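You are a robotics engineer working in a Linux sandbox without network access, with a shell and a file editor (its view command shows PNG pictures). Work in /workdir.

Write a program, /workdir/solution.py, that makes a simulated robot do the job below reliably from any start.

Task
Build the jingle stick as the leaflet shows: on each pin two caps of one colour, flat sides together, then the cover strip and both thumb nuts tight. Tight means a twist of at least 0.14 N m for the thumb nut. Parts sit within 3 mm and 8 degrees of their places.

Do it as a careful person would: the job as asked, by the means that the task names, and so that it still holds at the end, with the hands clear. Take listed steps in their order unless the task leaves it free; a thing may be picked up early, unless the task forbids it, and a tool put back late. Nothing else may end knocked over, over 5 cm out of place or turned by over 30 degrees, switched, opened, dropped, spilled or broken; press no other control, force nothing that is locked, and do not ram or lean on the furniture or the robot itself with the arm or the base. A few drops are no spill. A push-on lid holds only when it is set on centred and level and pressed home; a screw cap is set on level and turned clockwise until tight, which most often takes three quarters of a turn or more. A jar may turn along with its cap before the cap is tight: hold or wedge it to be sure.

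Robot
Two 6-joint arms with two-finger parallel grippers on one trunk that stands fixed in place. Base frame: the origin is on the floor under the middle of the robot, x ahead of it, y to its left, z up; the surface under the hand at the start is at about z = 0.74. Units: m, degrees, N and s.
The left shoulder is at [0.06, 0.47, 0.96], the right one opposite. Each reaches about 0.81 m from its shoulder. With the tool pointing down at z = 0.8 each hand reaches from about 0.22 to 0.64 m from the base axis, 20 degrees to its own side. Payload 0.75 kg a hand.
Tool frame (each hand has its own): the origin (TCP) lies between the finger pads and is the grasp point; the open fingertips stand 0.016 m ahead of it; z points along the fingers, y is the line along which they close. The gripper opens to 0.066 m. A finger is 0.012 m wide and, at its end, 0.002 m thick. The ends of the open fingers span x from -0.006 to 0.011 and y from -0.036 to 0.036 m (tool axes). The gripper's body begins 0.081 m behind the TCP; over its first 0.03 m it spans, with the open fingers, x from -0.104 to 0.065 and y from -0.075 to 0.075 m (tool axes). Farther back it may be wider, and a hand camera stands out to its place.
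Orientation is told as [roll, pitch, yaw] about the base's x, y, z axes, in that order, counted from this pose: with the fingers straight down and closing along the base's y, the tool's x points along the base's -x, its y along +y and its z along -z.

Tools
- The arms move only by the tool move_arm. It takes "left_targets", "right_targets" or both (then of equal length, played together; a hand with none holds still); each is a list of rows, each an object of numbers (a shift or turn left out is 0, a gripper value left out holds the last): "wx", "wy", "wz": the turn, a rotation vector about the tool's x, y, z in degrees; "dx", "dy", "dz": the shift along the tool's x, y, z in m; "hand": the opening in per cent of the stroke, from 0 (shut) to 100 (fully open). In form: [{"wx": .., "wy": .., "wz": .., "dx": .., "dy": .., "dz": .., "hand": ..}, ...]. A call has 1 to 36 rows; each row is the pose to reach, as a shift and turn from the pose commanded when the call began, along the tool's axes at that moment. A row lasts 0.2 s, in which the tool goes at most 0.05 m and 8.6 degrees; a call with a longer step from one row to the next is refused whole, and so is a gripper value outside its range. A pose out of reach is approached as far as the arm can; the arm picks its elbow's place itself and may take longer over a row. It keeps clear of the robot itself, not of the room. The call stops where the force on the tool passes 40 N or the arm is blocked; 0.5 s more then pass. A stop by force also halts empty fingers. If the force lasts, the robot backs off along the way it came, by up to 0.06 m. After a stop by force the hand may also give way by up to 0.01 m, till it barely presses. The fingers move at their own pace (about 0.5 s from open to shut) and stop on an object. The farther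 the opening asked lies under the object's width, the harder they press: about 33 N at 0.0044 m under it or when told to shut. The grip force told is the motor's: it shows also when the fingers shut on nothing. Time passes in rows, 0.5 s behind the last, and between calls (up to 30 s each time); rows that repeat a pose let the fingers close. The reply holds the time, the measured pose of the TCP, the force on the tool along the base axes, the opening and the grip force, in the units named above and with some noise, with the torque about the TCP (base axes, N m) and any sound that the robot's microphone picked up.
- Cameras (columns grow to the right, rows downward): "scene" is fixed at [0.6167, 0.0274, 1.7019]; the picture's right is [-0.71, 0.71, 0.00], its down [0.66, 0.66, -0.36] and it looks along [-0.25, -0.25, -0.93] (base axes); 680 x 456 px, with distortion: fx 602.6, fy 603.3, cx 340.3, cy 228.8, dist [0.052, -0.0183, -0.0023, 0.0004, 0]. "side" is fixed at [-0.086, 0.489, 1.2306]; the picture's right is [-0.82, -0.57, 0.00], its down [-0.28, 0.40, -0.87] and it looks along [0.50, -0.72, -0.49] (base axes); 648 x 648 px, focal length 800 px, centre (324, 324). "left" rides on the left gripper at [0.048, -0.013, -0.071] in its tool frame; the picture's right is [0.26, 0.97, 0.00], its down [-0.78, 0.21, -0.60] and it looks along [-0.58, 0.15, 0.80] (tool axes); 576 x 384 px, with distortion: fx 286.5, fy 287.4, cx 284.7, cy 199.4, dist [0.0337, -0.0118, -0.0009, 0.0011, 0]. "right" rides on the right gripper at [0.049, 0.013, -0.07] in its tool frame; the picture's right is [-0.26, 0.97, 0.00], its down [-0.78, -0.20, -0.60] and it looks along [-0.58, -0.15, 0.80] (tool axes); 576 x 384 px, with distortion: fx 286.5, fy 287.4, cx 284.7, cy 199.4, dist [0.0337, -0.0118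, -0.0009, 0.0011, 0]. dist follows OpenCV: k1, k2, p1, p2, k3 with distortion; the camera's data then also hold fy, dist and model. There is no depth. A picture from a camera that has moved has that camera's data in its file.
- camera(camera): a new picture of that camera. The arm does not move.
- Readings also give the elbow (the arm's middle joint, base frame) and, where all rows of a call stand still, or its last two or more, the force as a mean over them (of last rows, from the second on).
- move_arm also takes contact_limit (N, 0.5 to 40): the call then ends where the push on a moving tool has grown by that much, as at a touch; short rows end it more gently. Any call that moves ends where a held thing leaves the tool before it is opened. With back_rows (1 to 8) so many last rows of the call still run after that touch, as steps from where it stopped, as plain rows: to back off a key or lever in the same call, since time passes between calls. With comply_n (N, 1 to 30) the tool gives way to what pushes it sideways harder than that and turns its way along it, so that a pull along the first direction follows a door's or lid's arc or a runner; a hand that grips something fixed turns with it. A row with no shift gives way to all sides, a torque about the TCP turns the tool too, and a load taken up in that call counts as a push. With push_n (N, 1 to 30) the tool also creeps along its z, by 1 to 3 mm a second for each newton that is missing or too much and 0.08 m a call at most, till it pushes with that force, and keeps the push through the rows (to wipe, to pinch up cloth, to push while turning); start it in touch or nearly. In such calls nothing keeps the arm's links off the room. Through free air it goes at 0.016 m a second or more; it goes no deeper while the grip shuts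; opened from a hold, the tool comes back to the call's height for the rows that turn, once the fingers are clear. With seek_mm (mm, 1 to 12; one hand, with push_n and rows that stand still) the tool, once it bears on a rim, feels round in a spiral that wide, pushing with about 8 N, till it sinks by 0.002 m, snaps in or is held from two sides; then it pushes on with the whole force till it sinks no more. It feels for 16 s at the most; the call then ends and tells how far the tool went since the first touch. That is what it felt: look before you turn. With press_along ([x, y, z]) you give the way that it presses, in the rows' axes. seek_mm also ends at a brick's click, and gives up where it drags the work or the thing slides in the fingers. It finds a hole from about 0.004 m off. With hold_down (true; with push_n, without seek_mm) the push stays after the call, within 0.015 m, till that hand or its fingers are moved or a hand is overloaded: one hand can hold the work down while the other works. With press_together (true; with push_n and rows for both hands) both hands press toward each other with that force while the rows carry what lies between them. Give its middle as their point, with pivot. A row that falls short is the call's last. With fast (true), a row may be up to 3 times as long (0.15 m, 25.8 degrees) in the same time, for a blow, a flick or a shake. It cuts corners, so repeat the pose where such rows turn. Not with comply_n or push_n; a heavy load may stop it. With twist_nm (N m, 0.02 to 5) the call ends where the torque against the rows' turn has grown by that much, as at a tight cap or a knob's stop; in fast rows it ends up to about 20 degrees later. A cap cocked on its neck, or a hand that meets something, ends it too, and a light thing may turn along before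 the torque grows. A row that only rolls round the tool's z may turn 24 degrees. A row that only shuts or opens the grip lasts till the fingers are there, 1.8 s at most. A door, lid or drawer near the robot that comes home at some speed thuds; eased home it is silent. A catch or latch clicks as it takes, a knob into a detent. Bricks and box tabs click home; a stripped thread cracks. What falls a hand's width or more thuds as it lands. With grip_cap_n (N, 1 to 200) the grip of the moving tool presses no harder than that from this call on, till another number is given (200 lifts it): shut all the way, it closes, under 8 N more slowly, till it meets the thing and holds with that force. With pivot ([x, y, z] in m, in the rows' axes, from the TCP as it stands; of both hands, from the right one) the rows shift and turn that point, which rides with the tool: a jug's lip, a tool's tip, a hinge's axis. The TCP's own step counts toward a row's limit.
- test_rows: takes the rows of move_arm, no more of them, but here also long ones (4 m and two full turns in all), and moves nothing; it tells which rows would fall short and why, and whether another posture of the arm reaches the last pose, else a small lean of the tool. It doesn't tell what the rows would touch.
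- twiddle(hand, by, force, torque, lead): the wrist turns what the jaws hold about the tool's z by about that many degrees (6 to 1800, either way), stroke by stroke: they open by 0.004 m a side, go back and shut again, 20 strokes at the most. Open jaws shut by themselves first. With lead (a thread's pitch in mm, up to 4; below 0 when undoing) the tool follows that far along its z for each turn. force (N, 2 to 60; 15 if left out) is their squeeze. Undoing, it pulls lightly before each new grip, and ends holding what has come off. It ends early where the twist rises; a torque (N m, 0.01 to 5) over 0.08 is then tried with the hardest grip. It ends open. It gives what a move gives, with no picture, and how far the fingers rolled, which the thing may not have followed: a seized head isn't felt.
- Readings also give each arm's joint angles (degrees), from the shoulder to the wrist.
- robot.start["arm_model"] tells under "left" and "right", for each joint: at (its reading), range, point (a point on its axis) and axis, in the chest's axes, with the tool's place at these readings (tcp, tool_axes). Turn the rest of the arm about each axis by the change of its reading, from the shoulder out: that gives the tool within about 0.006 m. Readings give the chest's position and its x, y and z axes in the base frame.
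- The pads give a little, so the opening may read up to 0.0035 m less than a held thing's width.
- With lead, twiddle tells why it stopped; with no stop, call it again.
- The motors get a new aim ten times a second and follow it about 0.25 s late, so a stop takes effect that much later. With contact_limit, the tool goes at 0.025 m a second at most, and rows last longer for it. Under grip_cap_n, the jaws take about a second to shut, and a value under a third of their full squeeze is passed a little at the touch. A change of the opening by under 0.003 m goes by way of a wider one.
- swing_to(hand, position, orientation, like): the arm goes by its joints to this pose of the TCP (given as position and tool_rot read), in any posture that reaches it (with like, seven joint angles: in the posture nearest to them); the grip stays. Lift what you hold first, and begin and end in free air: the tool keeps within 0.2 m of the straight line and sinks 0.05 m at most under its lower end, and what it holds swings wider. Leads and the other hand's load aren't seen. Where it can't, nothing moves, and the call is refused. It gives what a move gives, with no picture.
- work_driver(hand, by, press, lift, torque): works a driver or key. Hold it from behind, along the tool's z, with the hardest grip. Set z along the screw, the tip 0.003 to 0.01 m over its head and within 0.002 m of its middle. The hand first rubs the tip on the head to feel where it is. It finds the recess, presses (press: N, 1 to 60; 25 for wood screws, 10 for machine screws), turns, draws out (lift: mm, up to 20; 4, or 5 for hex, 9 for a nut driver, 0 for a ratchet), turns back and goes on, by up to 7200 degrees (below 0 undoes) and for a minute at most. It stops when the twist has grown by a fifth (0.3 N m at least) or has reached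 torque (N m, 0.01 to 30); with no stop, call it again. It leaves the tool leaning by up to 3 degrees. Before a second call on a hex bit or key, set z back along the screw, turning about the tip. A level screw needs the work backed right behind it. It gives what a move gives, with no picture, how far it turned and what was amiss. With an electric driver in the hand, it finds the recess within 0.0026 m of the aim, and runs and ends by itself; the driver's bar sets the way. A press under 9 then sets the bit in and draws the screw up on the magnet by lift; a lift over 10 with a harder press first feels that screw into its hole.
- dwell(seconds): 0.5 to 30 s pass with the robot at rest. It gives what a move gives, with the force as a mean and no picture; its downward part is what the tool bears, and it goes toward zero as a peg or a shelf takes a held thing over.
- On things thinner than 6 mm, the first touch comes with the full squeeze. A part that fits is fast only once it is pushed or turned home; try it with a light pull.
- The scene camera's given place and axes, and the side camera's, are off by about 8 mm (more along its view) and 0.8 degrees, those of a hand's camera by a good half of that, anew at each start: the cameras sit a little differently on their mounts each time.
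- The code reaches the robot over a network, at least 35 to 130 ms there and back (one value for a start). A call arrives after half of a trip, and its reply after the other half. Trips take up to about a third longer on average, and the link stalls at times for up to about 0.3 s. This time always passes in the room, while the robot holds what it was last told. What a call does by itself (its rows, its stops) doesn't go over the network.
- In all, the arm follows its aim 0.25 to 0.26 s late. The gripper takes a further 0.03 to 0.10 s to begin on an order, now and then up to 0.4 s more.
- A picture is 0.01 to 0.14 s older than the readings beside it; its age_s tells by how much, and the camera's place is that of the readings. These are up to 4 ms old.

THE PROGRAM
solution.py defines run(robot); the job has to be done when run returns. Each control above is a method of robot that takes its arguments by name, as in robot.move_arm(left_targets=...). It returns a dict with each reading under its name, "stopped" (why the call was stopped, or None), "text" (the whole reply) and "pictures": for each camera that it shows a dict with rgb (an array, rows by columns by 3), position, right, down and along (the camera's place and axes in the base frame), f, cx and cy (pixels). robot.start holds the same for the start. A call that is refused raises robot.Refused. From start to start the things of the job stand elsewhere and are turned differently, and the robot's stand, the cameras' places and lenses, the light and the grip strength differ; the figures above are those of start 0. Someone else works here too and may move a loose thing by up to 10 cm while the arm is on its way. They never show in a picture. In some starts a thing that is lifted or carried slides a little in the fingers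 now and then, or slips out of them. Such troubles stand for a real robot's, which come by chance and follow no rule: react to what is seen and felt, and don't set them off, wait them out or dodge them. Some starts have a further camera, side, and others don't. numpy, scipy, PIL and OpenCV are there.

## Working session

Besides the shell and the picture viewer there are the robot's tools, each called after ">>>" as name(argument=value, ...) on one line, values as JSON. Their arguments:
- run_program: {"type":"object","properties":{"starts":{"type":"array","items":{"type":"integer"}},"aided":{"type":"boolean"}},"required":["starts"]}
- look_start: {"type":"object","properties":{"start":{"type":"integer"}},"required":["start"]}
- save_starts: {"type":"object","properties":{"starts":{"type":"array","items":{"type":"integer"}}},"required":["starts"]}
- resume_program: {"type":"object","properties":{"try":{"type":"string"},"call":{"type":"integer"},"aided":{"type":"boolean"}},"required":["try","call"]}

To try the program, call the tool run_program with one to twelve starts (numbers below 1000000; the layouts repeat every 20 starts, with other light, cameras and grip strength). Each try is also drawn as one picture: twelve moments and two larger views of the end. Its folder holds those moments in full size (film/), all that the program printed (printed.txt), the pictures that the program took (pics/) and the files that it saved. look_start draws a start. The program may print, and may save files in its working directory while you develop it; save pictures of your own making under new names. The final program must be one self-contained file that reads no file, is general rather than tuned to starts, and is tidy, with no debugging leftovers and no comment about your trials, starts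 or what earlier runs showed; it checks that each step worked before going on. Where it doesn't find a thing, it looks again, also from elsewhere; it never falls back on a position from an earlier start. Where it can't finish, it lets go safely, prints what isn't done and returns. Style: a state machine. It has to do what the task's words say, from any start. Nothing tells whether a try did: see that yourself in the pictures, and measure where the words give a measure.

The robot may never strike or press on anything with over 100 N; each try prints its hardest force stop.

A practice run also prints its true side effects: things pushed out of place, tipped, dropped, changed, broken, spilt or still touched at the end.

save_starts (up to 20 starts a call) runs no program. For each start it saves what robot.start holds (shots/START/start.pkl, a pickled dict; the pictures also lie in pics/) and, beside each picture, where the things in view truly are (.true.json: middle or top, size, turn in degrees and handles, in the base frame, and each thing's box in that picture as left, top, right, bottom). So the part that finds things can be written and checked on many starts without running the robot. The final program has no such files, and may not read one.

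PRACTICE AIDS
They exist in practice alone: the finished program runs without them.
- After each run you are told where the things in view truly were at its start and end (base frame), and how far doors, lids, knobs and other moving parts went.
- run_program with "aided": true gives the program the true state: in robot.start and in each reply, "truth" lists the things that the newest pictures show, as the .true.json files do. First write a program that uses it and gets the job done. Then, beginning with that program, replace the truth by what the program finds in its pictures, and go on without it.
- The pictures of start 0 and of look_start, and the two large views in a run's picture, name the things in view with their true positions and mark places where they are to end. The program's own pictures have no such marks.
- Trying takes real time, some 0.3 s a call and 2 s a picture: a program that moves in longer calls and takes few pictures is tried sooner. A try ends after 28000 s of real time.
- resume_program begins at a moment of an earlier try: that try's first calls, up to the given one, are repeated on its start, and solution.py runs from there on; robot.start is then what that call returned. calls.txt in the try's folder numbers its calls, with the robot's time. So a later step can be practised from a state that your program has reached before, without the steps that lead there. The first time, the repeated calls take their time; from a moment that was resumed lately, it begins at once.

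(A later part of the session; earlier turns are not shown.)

View /workdir/v/scenes0.png

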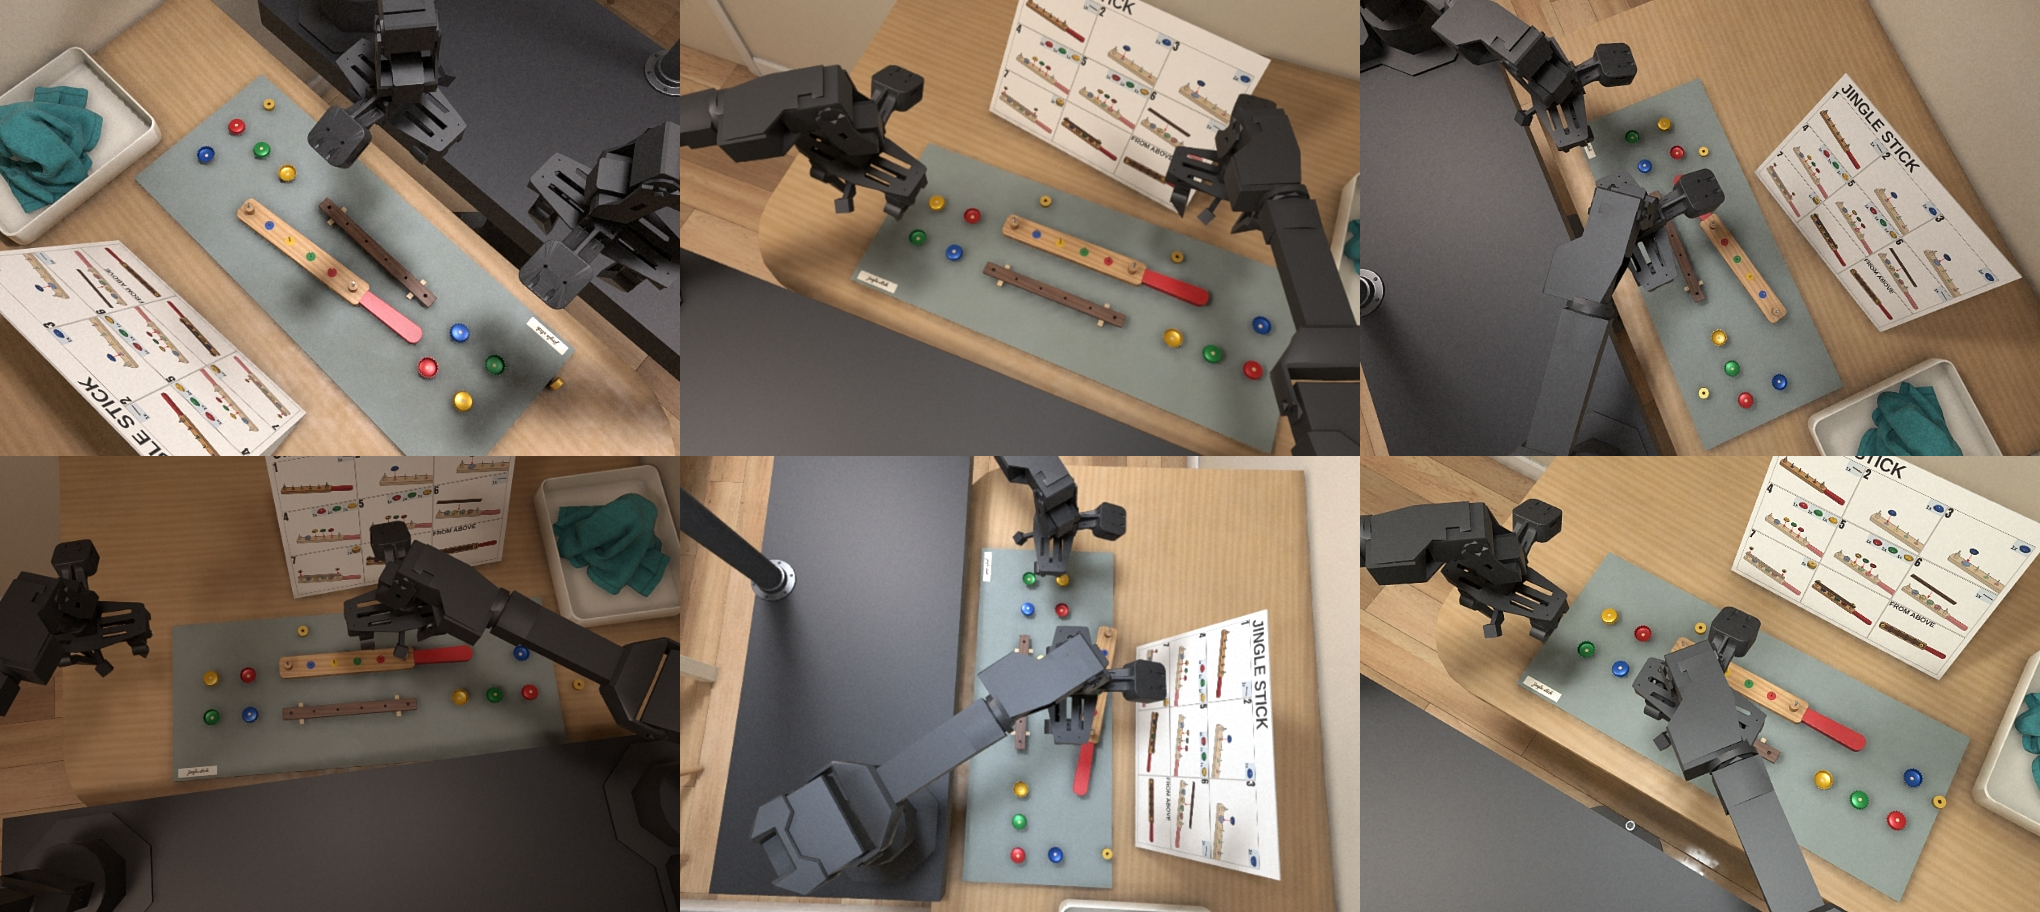

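```bash
cd /workdir; python3 -c "
import json,pickle
for i in range(20):
    seen={}
    for c in ['scene','side','left','right']:
        t=json.load(open(f'shots/{i}/pics/000_{c}.true.json'))
        for th in t['things']:
            seen[(th['name'],tuple(th.get('centre',th.get('top',[0]))))]=th
    s=pickle.load(open(f'shots/{i}/start.pkl','rb'))
    print('--',i, 'L',s['left_position'],'R',s['right_position'],'chest',s['chest position'], 'scene',s['pictures']['scene']['position'],s['pictures']['scene']['f'],'side',s['pictures']['side']['position'],s['pictures']['left']['f'])
    caps=''
    for k,th in sorted(seen.items()):
        if 'cap' in th['name']:
            caps+=f\" {th['name'][0]}({th['centre'][0]:.3f},{th['centre'][1]:.3f},{th['centre'][2]:.3f},{th['tilt']})\"
        else:
            print('  ',th['name'][-13:].ljust(13),*[v for k,v in th.items() if k not in ('name','box','size')])
    print('  ',caps)
"
```

```text
-- 0 L [0.2833, 0.0602, 1.0879] R [0.3123, -0.1661, 1.0658] chest [-0.0001, -0.0001, 0.9601] scene [0.6167 0.0274 1.7019] 602.6 side [-0.086   0.489   1.2306] 286.5
   cover strip   [0.345, -0.145, 0.76] -90.0 0 [0.757, 0.764]
   jingle paddle [0.423, -0.179, 0.772] 97.0 0 [0.749, 0.794]
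   project board [0.39, -0.175, 0.751] -90.0 0 [0.74, 0.762]
   thumb nut     [0.279, -0.475, 0.754] 6.0 0 [0.749, 0.758]
   thumb nut     [0.301, 0.194, 0.75] 177.0 90 [0.74, 0.76]
    b(0.349,0.040,0.760,180) b(0.426,-0.475,0.760,0) g(0.349,0.110,0.760,0) g(0.351,-0.415,0.760,180) r(0.351,-0.480,0.760,180) r(0.424,0.040,0.760,0) y(0.351,-0.350,0.760,0) y(0.424,0.110,0.760,180)
-- 1 L [0.2779, 0.0818, 1.0575] R [0.4529, -0.3207, 0.981] chest [-0.0002, 0.0001, 0.9598] scene [ 0.0241 -0.2127  1.7197] 602.6 side [0.2459 0.9938 1.2651] 286.5
   cover strip   [0.345, -0.143, 0.76] -91.0 0 [0.757, 0.764]
   jingle paddle [0.434, -0.201, 0.772] -91.0 0 [0.749, 0.794]
   stick leaflet [0.712, -0.118, 0.873] -102.0 0 [0.74, 1.005]
   project board [0.39, -0.174, 0.751] -91.0 0 [0.74, 0.762]
   shirt basket  [0.6, -0.675, 0.765] -180.0 0 [0.74, 0.79]
   teal t-shirt  [0.609, -0.678, 0.776] [[0.492, -0.725, 0.752], [0.574, -0.778, 0.746], [0.709, -0.607, 0.748], [0.66, -0.577, 0.748]] 0.855 [[0.605, -0.599, 0.745], [0.613, -0.671, 0.745], [0.511, -0.727, 0.745], [0.686, -0.623, 0.745]] 0.2 [0.586, -0.762, 0.749]
   thumb nut     [0.488, -0.318, 0.754] -164.0 0 [0.749, 0.758]
   thumb nut     [0.507, -0.069, 0.754] 84.0 0 [0.749, 0.758]
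    b(0.354,0.042,0.760,180) b(0.419,-0.474,0.760,0) g(0.345,-0.413,0.760,180) g(0.355,0.112,0.760,0) r(0.344,-0.478,0.760,180) r(0.429,0.041,0.760,0) y(0.346,-0.348,0.760,0) y(0.430,0.111,0.760,180)
-- 2 L [0.2839, 0.0576, 1.0482] R [0.3084, -0.1732, 1.0811] chest [0.0, 0.0, 0.96] scene [ 0.3353 -0.2953  1.7451] 478.9 side [-0.0845  0.4711  1.1036] 286.5
   cover strip   [0.359, -0.144, 0.76] -91.0 0 [0.757, 0.764]
   jingle paddle [0.455, -0.188, 0.772] 101.0 0 [0.749, 0.794]
   project board [0.404, -0.175, 0.751] -91.0 0 [0.74, 0.762]
   thumb nut     [0.291, -0.433, 0.754] -142.0 0 [0.749, 0.758]
   thumb nut     [0.495, 0.02, 0.754] -5.0 0 [0.749, 0.758]
    b(0.367,0.041,0.760,180) b(0.435,-0.475,0.760,0) g(0.361,-0.414,0.760,180) g(0.368,0.111,0.760,0) r(0.360,-0.479,0.760,180) r(0.442,0.040,0.760,0) y(0.362,-0.349,0.760,0) y(0.443,0.110,0.760,180)
-- 3 L [0.3754, 0.3508, 0.9957] R [0.3473, -0.0533, 0.9979] chest [0.0001, 0.0, 0.96] scene [0.0841 0.0509 1.76  ] 551.3 side [-0.2608  0.5234  1.2731] 286.5
   cover strip   [0.298, 0.02, 0.76] -93.0 0 [0.757, 0.764]
   jingle paddle [0.385, -0.041, 0.772] -93.0 0 [0.749, 0.794]
   stick leaflet [0.644, -0.105, 0.873] -87.0 0 [0.74, 1.005]
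   project board [0.341, -0.012, 0.751] -93.0 0 [0.74, 0.762]
   thumb nut     [0.291, -0.411, 0.745] 123.0 0 [0.74, 0.749]
   thumb nut     [0.462, 0.089, 0.754] -59.0 0 [0.749, 0.758]
    b(0.312,0.205,0.760,180) b(0.361,-0.314,0.760,0) g(0.289,-0.250,0.760,180) g(0.315,0.274,0.760,0) r(0.286,-0.315,0.760,180) r(0.387,0.201,0.760,0) y(0.292,-0.185,0.760,0) y(0.390,0.271,0.760,180)
-- 4 L [0.3514, 0.0296, 0.9585] R [0.3696, -0.2564, 1.0798] chest [-0.0, 0.0001, 0.96] scene [ 0.3143 -0.373   1.7578] 470.5 side [-0.1401  0.4086  1.2292] 286.5
   cover strip   [0.31, -0.195, 0.76] -90.0 0 [0.757, 0.764]
   jingle paddle [0.465, -0.226, 0.772] -99.0 0 [0.749, 0.794]
   stick leaflet [0.652, -0.295, 0.873] -91.0 0 [0.74, 1.005]
   project board [0.355, -0.225, 0.751] -90.0 0 [0.74, 0.762]
   thumb nut     [0.349, -0.125, 0.754] 132.0 0 [0.749, 0.758]
   thumb nut     [0.494, -0.519, 0.754] 64.0 0 [0.749, 0.758]
    b(0.315,-0.010,0.760,180) b(0.390,-0.525,0.760,0) g(0.315,-0.465,0.760,180) g(0.315,0.060,0.760,0) r(0.315,-0.530,0.760,180) r(0.390,-0.010,0.760,0) y(0.315,-0.400,0.760,0) y(0.390,0.060,0.760,180)
-- 5 L [0.3324, 0.1205, 0.9984] R [0.32, -0.1496, 1.0094] chest [0.0001, 0.0003, 0.9601] scene [ 0.1592 -0.2477  1.748 ] 602.6 side [0.3274 0.6178 1.1805] 286.5
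   cover strip   [0.401, -0.135, 0.76] -90.0 0 [0.757, 0.764]
   jingle paddle [0.491, -0.192, 0.772] -90.0 0 [0.749, 0.794]
   project board [0.446, -0.165, 0.751] -90.0 0 [0.74, 0.762]
   thumb nut     [0.468, -0.518, 0.754] 114.0 0 [0.749, 0.758]
   thumb nut     [0.543, -0.032, 0.754] 90.0 0 [0.749, 0.758]
    b(0.406,0.050,0.760,180) b(0.481,-0.465,0.760,0) g(0.406,-0.405,0.760,180) g(0.406,0.120,0.760,0) r(0.406,-0.470,0.760,180) r(0.481,0.050,0.760,0) y(0.406,-0.340,0.760,0) y(0.481,0.120,0.760,180)
-- 6 L [0.4205, 0.2317, 1.0034] R [0.3229, -0.1419, 0.9903] chest [-0.0, 0.0, 0.9599] scene [ 0.1543 -0.1605  1.7443] 556.9 side [-0.2024  0.4582  1.1516] 286.5
   cover strip   [0.358, -0.147, 0.76] -89.0 0 [0.757, 0.764]
   jingle paddle [0.512, 0.026, 0.772] -92.0 0 [0.749, 0.794]
   stick leaflet [0.711, -0.128, 0.873] -86.0 0 [0.74, 1.005]
   project board [0.403, -0.177, 0.751] -89.0 0 [0.74, 0.762]
   thumb nut     [0.29, -0.189, 0.754] 52.0 0 [0.749, 0.758]
   thumb nut     [0.293, -0.014, 0.754] -25.0 0 [0.749, 0.758]
    b(0.360,0.038,0.760,180) b(0.442,-0.476,0.760,0) g(0.359,0.108,0.760,0) g(0.366,-0.417,0.760,180) r(0.367,-0.482,0.760,180) r(0.435,0.039,0.760,0) y(0.365,-0.352,0.760,0) y(0.434,0.109,0.760,180)
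-- 7 L [0.2738, 0.0931, 1.0591] R [0.3984, -0.29, 1.0052] chest [0.0001, 0.0001, 0.96] scene [ 0.5132 -0.391   2.1334] 579.8 side [0.1161 0.5937 1.2503] 286.5
   cover strip   [0.337, -0.145, 0.76] -92.0 0 [0.757, 0.764]
   jingle paddle [0.426, -0.205, 0.772] -92.0 0 [0.749, 0.794]
   stick leaflet [0.697, -0.2, 0.873] -103.0 0 [0.74, 1.005]
   project board [0.381, -0.176, 0.751] -92.0 0 [0.74, 0.762]
   thumb nut     [0.361, -0.525, 0.754] 124.0 0 [0.749, 0.758]
   thumb nut     [0.482, 0.008, 0.754] -112.0 0 [0.749, 0.758]
    b(0.347,0.040,0.760,180) b(0.408,-0.477,0.760,0) g(0.335,-0.415,0.760,180) g(0.349,0.110,0.760,0) r(0.333,-0.480,0.760,180) r(0.422,0.038,0.760,0) y(0.336,-0.350,0.760,0) y(0.424,0.108,0.760,180)
-- 8 L [0.3185, 0.1523, 1.0116] R [0.4, -0.1124, 0.9592] chest [-0.0001, 0.0, 0.9599] scene [ 0.4565 -0.0152  1.7587] 536.6 side [0.165  0.732  1.1697] 286.5
   cover strip   [0.36, -0.045, 0.76] -90.0 0 [0.757, 0.764]
   jingle paddle [0.519, -0.08, 0.772] -87.0 0 [0.749, 0.794]
   stick leaflet [0.702, -0.076, 0.873] -91.0 0 [0.74, 1.005]
   project board [0.405, -0.075, 0.751] -90.0 0 [0.74, 0.762]
   thumb nut     [0.32, -0.165, 0.754] 4.0 0 [0.749, 0.758]
   thumb nut     [0.324, 0.292, 0.75] -56.0 37 [0.738, 0.762]
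    b(0.365,0.140,0.760,180) b(0.440,-0.375,0.760,0) g(0.365,-0.315,0.760,180) g(0.365,0.210,0.760,0) r(0.365,-0.380,0.760,180) r(0.440,0.140,0.760,0) y(0.365,-0.250,0.760,0) y(0.440,0.210,0.760,180)
-- 9 L [0.3576, 0.3022, 1.0319] R [0.287, -0.0257, 1.0489] chest [-0.0001, 0.0, 0.9599] scene [ 0.5979 -0.0821  2.0728] 602.6 side [-0.3167  1.273   1.5601] 286.5
   cover strip   [0.341, 0.005, 0.76] -90.0 0 [0.757, 0.764]
   jingle paddle [0.431, -0.052, 0.772] -90.0 0 [0.749, 0.794]
   stick leaflet [0.66, -0.008, 0.873] -90.0 0 [0.74, 1.005]
   project board [0.386, -0.025, 0.751] -90.0 0 [0.74, 0.762]
   thumb nut     [0.283, -0.161, 0.754] -130.0 0 [0.749, 0.758]
   thumb nut     [0.534, 0.251, 0.754] -43.0 0 [0.749, 0.758]
    b(0.346,0.190,0.760,180) b(0.422,-0.325,0.760,0) g(0.346,-0.265,0.760,180) g(0.346,0.260,0.760,0) r(0.347,-0.330,0.760,180) r(0.421,0.190,0.760,0) y(0.346,-0.200,0.760,0) y(0.421,0.260,0.760,180)
-- 10 L [0.3359, 0.108, 0.9896] R [0.3626, -0.2735, 1.0804] chest [-0.0001, -0.0, 0.9599] scene [ 0.4598 -0.2769  1.7346] 415.3 side [-0.1998  0.383   1.1431] 286.5
   cover strip   [0.336, -0.145, 0.76] -92.0 0 [0.757, 0.764]
   jingle paddle [0.424, -0.204, 0.772] -92.0 0 [0.749, 0.794]
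   stick leaflet [0.699, -0.207, 0.873] -86.0 0 [0.74, 1.005]
   project board [0.38, -0.176, 0.751] -92.0 0 [0.74, 0.762]
   thumb nut     [0.267, -0.137, 0.754] 77.0 0 [0.749, 0.758]
   thumb nut     [0.521, -0.237, 0.754] -106.0 0 [0.749, 0.758]
    b(0.346,0.040,0.760,180) b(0.406,-0.477,0.760,0) g(0.333,-0.415,0.760,180) g(0.348,0.110,0.760,0) r(0.331,-0.480,0.760,180) r(0.421,0.038,0.760,0) y(0.335,-0.350,0.760,0) y(0.423,0.108,0.760,180)
-- 11 L [0.3427, 0.0861, 1.0336] R [0.3636, -0.2038, 0.9917] chest [-0.0, -0.0002, 0.96] scene [ 0.028  -0.0766  1.7159] 536.2 side [-0.2238  0.4009  1.1924] 286.5
   cover strip   [0.342, -0.141, 0.76] -89.0 0 [0.757, 0.764]
   jingle paddle [0.432, -0.197, 0.772] -89.0 0 [0.749, 0.794]
   stick leaflet [0.705, -0.116, 0.873] -89.0 0 [0.74, 1.005]
   project board [0.387, -0.171, 0.751] -89.0 0 [0.74, 0.762]
   thumb nut     [0.269, 0.038, 0.754] 75.0 0 [0.749, 0.758]
   thumb nut     [0.569, -0.467, 0.745] 149.0 0 [0.74, 0.749]
    b(0.344,0.044,0.760,180) b(0.427,-0.470,0.760,0) g(0.343,0.114,0.760,0) g(0.351,-0.411,0.760,180) r(0.352,-0.476,0.760,180) r(0.419,0.045,0.760,0) y(0.350,-0.346,0.760,0) y(0.418,0.115,0.760,180)
-- 12 L [0.3455, 0.0713, 1.0202] R [0.3967, -0.2616, 0.9978] chest [-0.0001, -0.0, 0.9601] scene [ 0.0705 -0.1683  1.7346] 574.5 side [-0.2285  0.3839  1.1387] 286.5
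   cover strip   [0.336, -0.138, 0.76] -87.0 0 [0.757, 0.764]
   jingle paddle [0.429, -0.191, 0.772] -87.0 0 [0.749, 0.794]
   stick leaflet [0.675, -0.212, 0.873] -86.0 0 [0.74, 1.005]
   project board [0.383, -0.166, 0.751] -87.0 0 [0.74, 0.762]
   thumb nut     [0.408, -0.563, 0.745] 33.0 0 [0.74, 0.749]
   thumb nut     [0.53, -0.157, 0.754] 92.0 0 [0.749, 0.758]
    b(0.333,0.047,0.760,180) b(0.431,-0.464,0.760,0) g(0.330,0.117,0.760,0) g(0.354,-0.407,0.760,180) r(0.356,-0.472,0.760,180) r(0.408,0.051,0.760,0) y(0.351,-0.342,0.760,0) y(0.405,0.121,0.760,180)
-- 13 L [0.3723, 0.3021, 1.0545] R [0.3458, -0.0648, 1.0046] chest [-0.0001, 0.0001, 0.96] scene [ 0.0086 -0.0442  1.7515] 602.6 side [0.1437 0.8516 1.1082] 286.5
   cover strip   [0.295, 0.019, 0.76] -91.0 0 [0.757, 0.764]
   jingle paddle [0.384, -0.04, 0.772] -91.0 0 [0.749, 0.794]
   stick leaflet [0.67, 0.0, 0.873] -81.0 0 [0.74, 1.005]
   project board [0.339, -0.012, 0.751] -91.0 0 [0.74, 0.762]
   thumb nut     [0.376, -0.254, 0.754] -33.0 0 [0.749, 0.758]
   thumb nut     [0.565, 0.329, 0.745] -110.0 0 [0.74, 0.749]
    b(0.305,0.204,0.760,180) b(0.367,-0.313,0.760,0) g(0.293,-0.251,0.760,180) g(0.306,0.274,0.760,0) r(0.292,-0.316,0.760,180) r(0.380,0.202,0.760,0) y(0.295,-0.186,0.760,0) y(0.381,0.272,0.760,180)
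-- 14 L [0.2819, 0.068, 1.0544] R [0.4128, -0.3614, 1.0526] chest [0.0002, -0.0001, 0.96] scene [ 0.0332 -0.1156  1.7012] 563.0 side [-0.125   0.4544  1.0794] 286.5
   cover strip   [0.352, -0.197, 0.76] -89.0 0 [0.757, 0.764]
   jingle paddle [0.443, -0.253, 0.772] -89.0 0 [0.749, 0.794]
   stick leaflet [0.693, -0.311, 0.873] -90.0 0 [0.74, 1.005]
   project board [0.397, -0.227, 0.751] -89.0 0 [0.74, 0.762]
   thumb nut     [0.486, -0.195, 0.754] -5.0 0 [0.749, 0.758]
   thumb nut     [0.516, 0.089, 0.754] -47.0 0 [0.749, 0.758]
    b(0.353,-0.012,0.760,180) b(0.438,-0.526,0.760,0) g(0.352,0.058,0.760,0) g(0.362,-0.467,0.760,180) r(0.363,-0.532,0.760,180) r(0.428,-0.011,0.760,0) y(0.360,-0.402,0.760,0) y(0.427,0.059,0.760,180)
-- 15 L [0.383, 0.3004, 1.0405] R [0.3441, -0.0738, 0.9871] chest [-0.0, -0.0, 0.96] scene [ 0.722  -0.0932  2.0269] 602.6 side [0.2032 0.7769 1.0501] 286.5
   cover strip   [0.328, 0.014, 0.76] -91.0 0 [0.757, 0.764]
   jingle paddle [0.417, -0.045, 0.772] -91.0 0 [0.749, 0.794]
   stick leaflet [0.687, 0.05, 0.873] -87.0 0 [0.74, 1.005]
   project board [0.372, -0.017, 0.751] -91.0 0 [0.74, 0.762]
   thumb nut     [0.455, -0.259, 0.754] -134.0 0 [0.749, 0.758]
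   thumb nut     [0.468, 0.067, 0.754] 115.0 0 [0.749, 0.758]
    b(0.335,0.199,0.760,180) b(0.403,-0.317,0.760,0) g(0.329,-0.256,0.760,180) g(0.336,0.269,0.760,0) r(0.328,-0.321,0.760,180) r(0.410,0.198,0.760,0) y(0.330,-0.191,0.760,0) y(0.411,0.268,0.760,180)
-- 16 L [0.2791, 0.0754, 1.0683] R [0.3937, -0.3112, 1.0026] chest [0.0001, 0.0001, 0.9598] scene [ 0.0888 -0.2354  1.7084] 593.9 side [0.2421 0.6193 1.0581] 286.5
   cover strip   [0.36, -0.145, 0.76] -90.0 0 [0.757, 0.764]
   jingle paddle [0.468, -0.213, 0.772] 87.0 0 [0.749, 0.794]
   stick leaflet [0.69, -0.074, 0.873] -90.0 0 [0.74, 1.005]
   project board [0.405, -0.175, 0.751] -90.0 0 [0.74, 0.762]
   thumb nut     [0.304, -0.184, 0.754] 154.0 0 [0.749, 0.758]
   thumb nut     [0.406, -0.185, 0.754] -116.0 0 [0.749, 0.758]
    b(0.365,0.040,0.760,180) b(0.440,-0.475,0.760,0) g(0.365,-0.415,0.760,180) g(0.365,0.110,0.760,0) r(0.365,-0.480,0.760,180) r(0.440,0.040,0.760,0) y(0.365,-0.350,0.760,0) y(0.440,0.110,0.760,180)
-- 17 L [0.3759, 0.1825, 1.0042] R [0.3751, -0.1822, 0.9892] chest [0.0001, 0.0001, 0.9601] scene [0.1    0.0067 1.7477] 459.9 side [-0.2242  0.4921  1.1855] 286.5
   cover strip   [0.301, -0.083, 0.76] -89.0 0 [0.757, 0.764]
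   jingle paddle [0.392, -0.138, 0.772] -89.0 0 [0.749, 0.794]
   stick leaflet [0.667, -0.16, 0.873] -95.0 0 [0.74, 1.005]
   project board [0.346, -0.112, 0.751] -89.0 0 [0.74, 0.762]
   thumb nut     [0.263, -0.143, 0.754] -46.0 0 [0.749, 0.758]
   thumb nut     [0.456, 0.065, 0.754] -119.0 0 [0.749, 0.758]
    b(0.302,0.102,0.760,180) b(0.386,-0.411,0.760,0) g(0.301,0.172,0.760,0) g(0.310,-0.353,0.760,180) r(0.311,-0.418,0.760,180) r(0.377,0.104,0.760,0) y(0.309,-0.288,0.760,0) y(0.376,0.174,0.760,180)
-- 18 L [0.4155, 0.2688, 0.9915] R [0.2867, -0.0232, 1.0323] chest [-0.0, -0.0001, 0.9601] scene [0.3597 0.1273 1.7536] 598.0 side [0.1275 0.7879 1.1736] 286.5
   cover strip   [0.31, 0.005, 0.76] -90.0 0 [0.757, 0.764]
   jingle paddle [0.4, -0.052, 0.772] -90.0 0 [0.749, 0.794]
   stick leaflet [0.654, -0.032, 0.873] -88.0 0 [0.74, 1.005]
   project board [0.355, -0.025, 0.751] -90.0 0 [0.74, 0.762]
   thumb nut     [0.333, 0.349, 0.745] 60.0 0 [0.74, 0.749]
   thumb nut     [0.465, -0.176, 0.754] 32.0 0 [0.749, 0.758]
    b(0.315,0.190,0.760,180) b(0.390,-0.325,0.760,0) g(0.315,-0.265,0.760,180) g(0.315,0.260,0.760,0) r(0.315,-0.330,0.760,180) r(0.390,0.190,0.760,0) y(0.315,-0.200,0.760,0) y(0.390,0.260,0.760,180)
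-- 19 L [0.2751, 0.0895, 1.0821] R [0.4078, -0.2357, 1.0189] chest [-0.0001, 0.0, 0.9599] scene [ 0.6954 -0.1459  2.0705] 602.6 side [-0.143   0.4793  1.1568] 286.5
   cover strip   [0.347, -0.138, 0.76] -90.0 0 [0.757, 0.764]
   jingle paddle [0.436, -0.195, 0.772] -90.0 0 [0.749, 0.794]
   stick leaflet [0.693, -0.141, 0.873] -97.0 0 [0.74, 1.005]
   project board [0.391, -0.168, 0.751] -90.0 0 [0.74, 0.762]
   thumb nut     [0.287, 0.161, 0.754] -155.0 0 [0.749, 0.758]
   thumb nut     [0.504, -0.18, 0.754] 38.0 0 [0.749, 0.758]
    b(0.353,0.047,0.760,180) b(0.425,-0.468,0.760,0) g(0.350,-0.408,0.760,180) g(0.353,0.117,0.760,0) r(0.350,-0.473,0.760,180) r(0.428,0.047,0.760,0) y(0.350,-0.343,0.760,0) y(0.428,0.117,0.760,180)
```

View /workdir/v/scenes6.png

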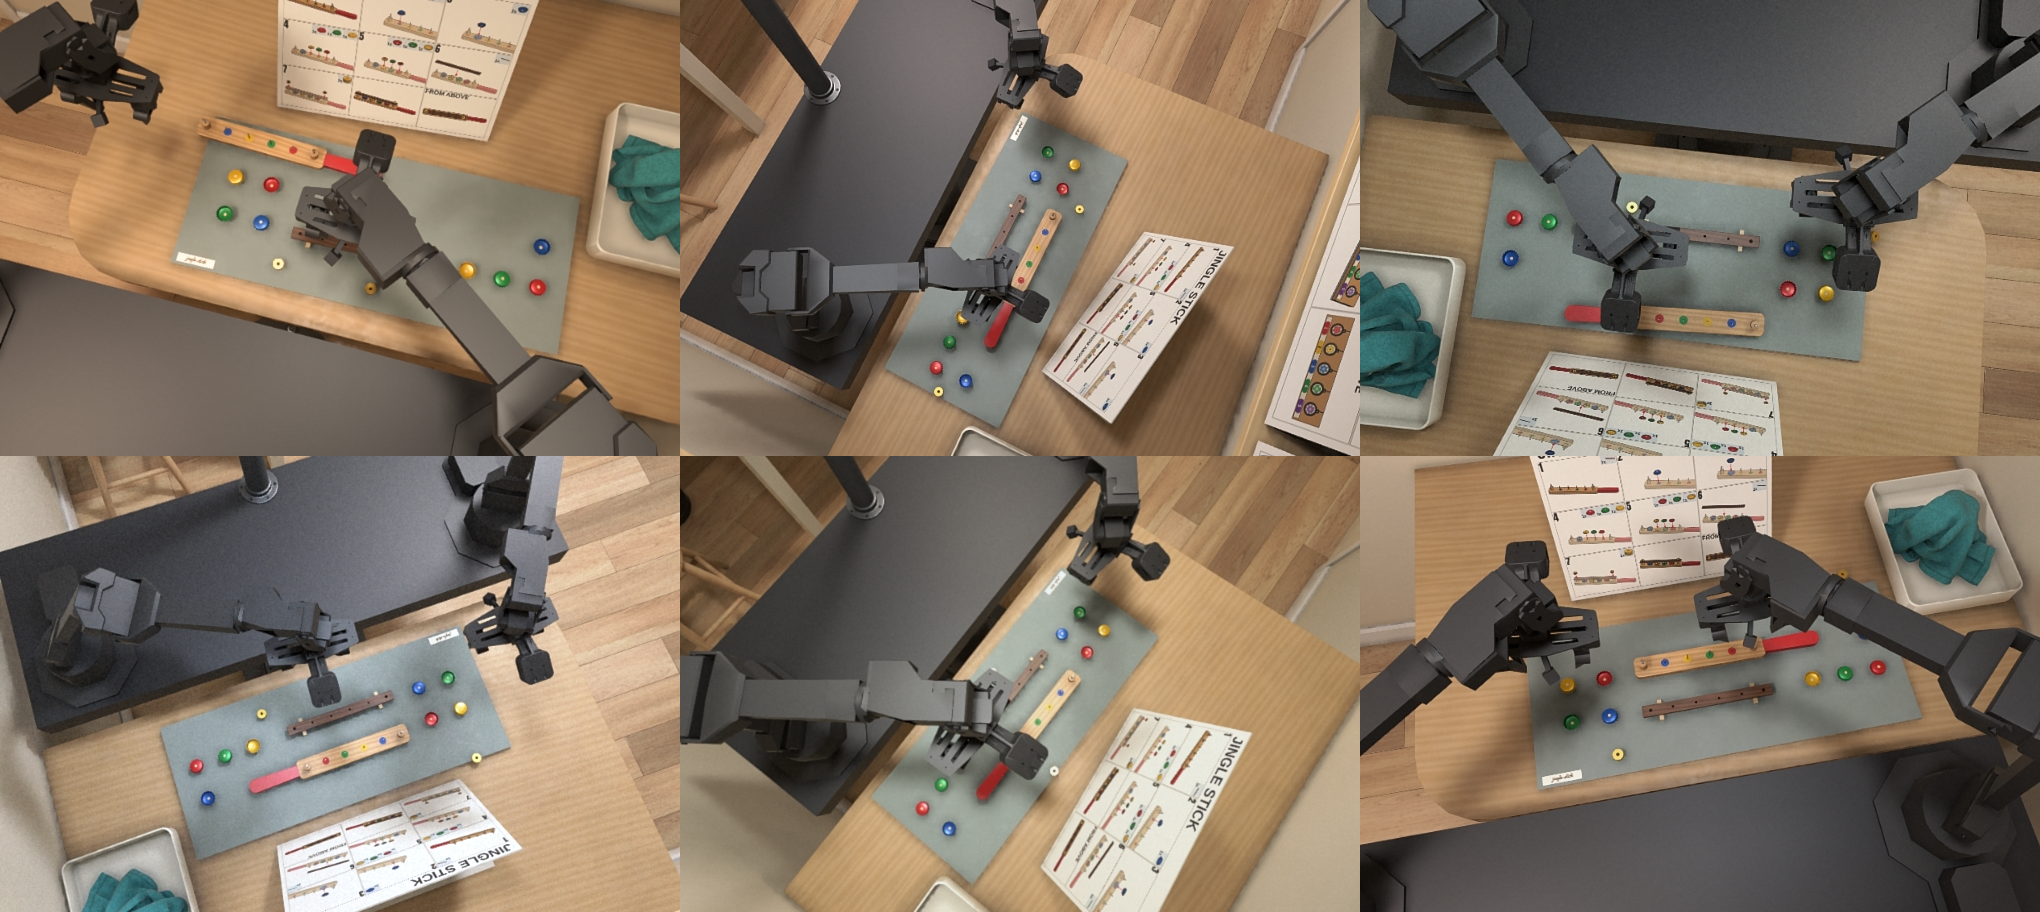

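View /workdir/v/scenes12.png

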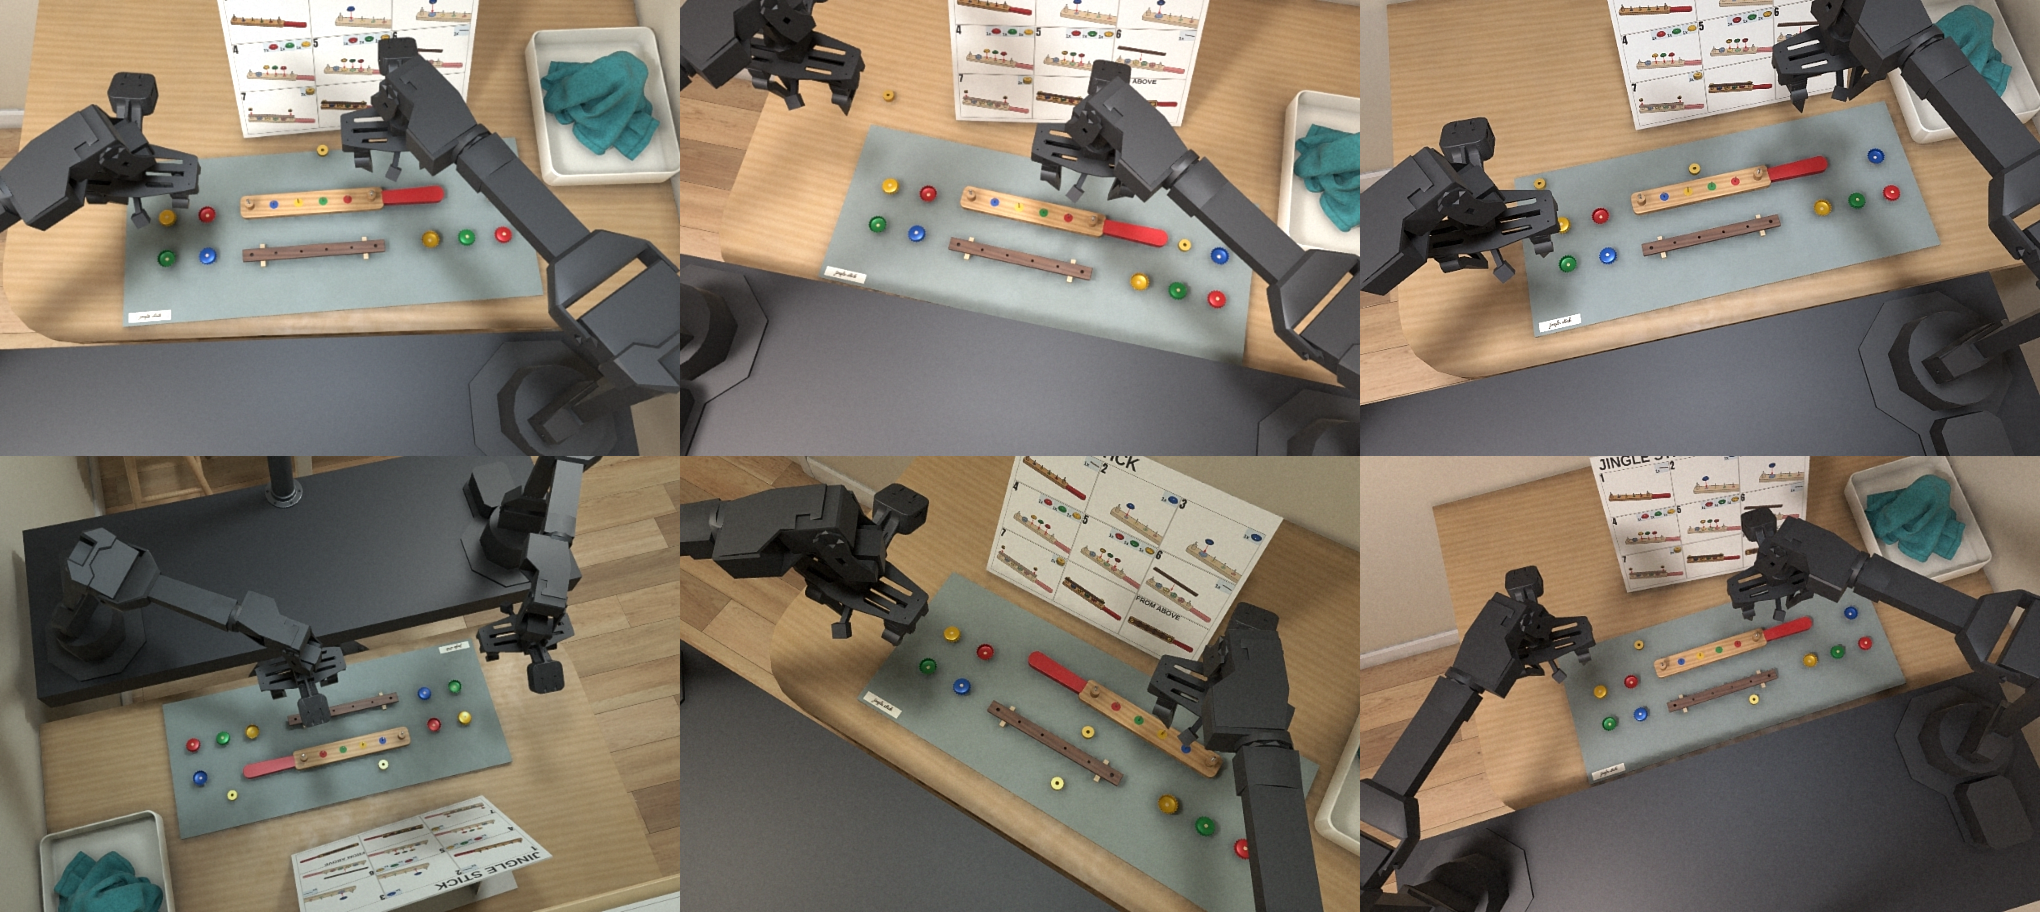

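```bash
cd /workdir; python3 -c "
from PIL import Image
W=Image.new('RGB',(648*3,648*2))
for j,k in enumerate([2,4,10,12,14,16]):
    W.paste(Image.open(f'shots/{k}/pics/000_side.png'),((j%3)*648,(j//3)*648))
W.save('v/sides.png')
W=Image.new('RGB',(576*3,384*2))
for j,k in enumerate([3,5,6,11,13,17]):
    W.paste(Image.open(f'shots/{k}/pics/000_right.png'),((j%3)*576,(j//3)*384))
W.save('v/rights.png')
"
```

```text
(no output)
```

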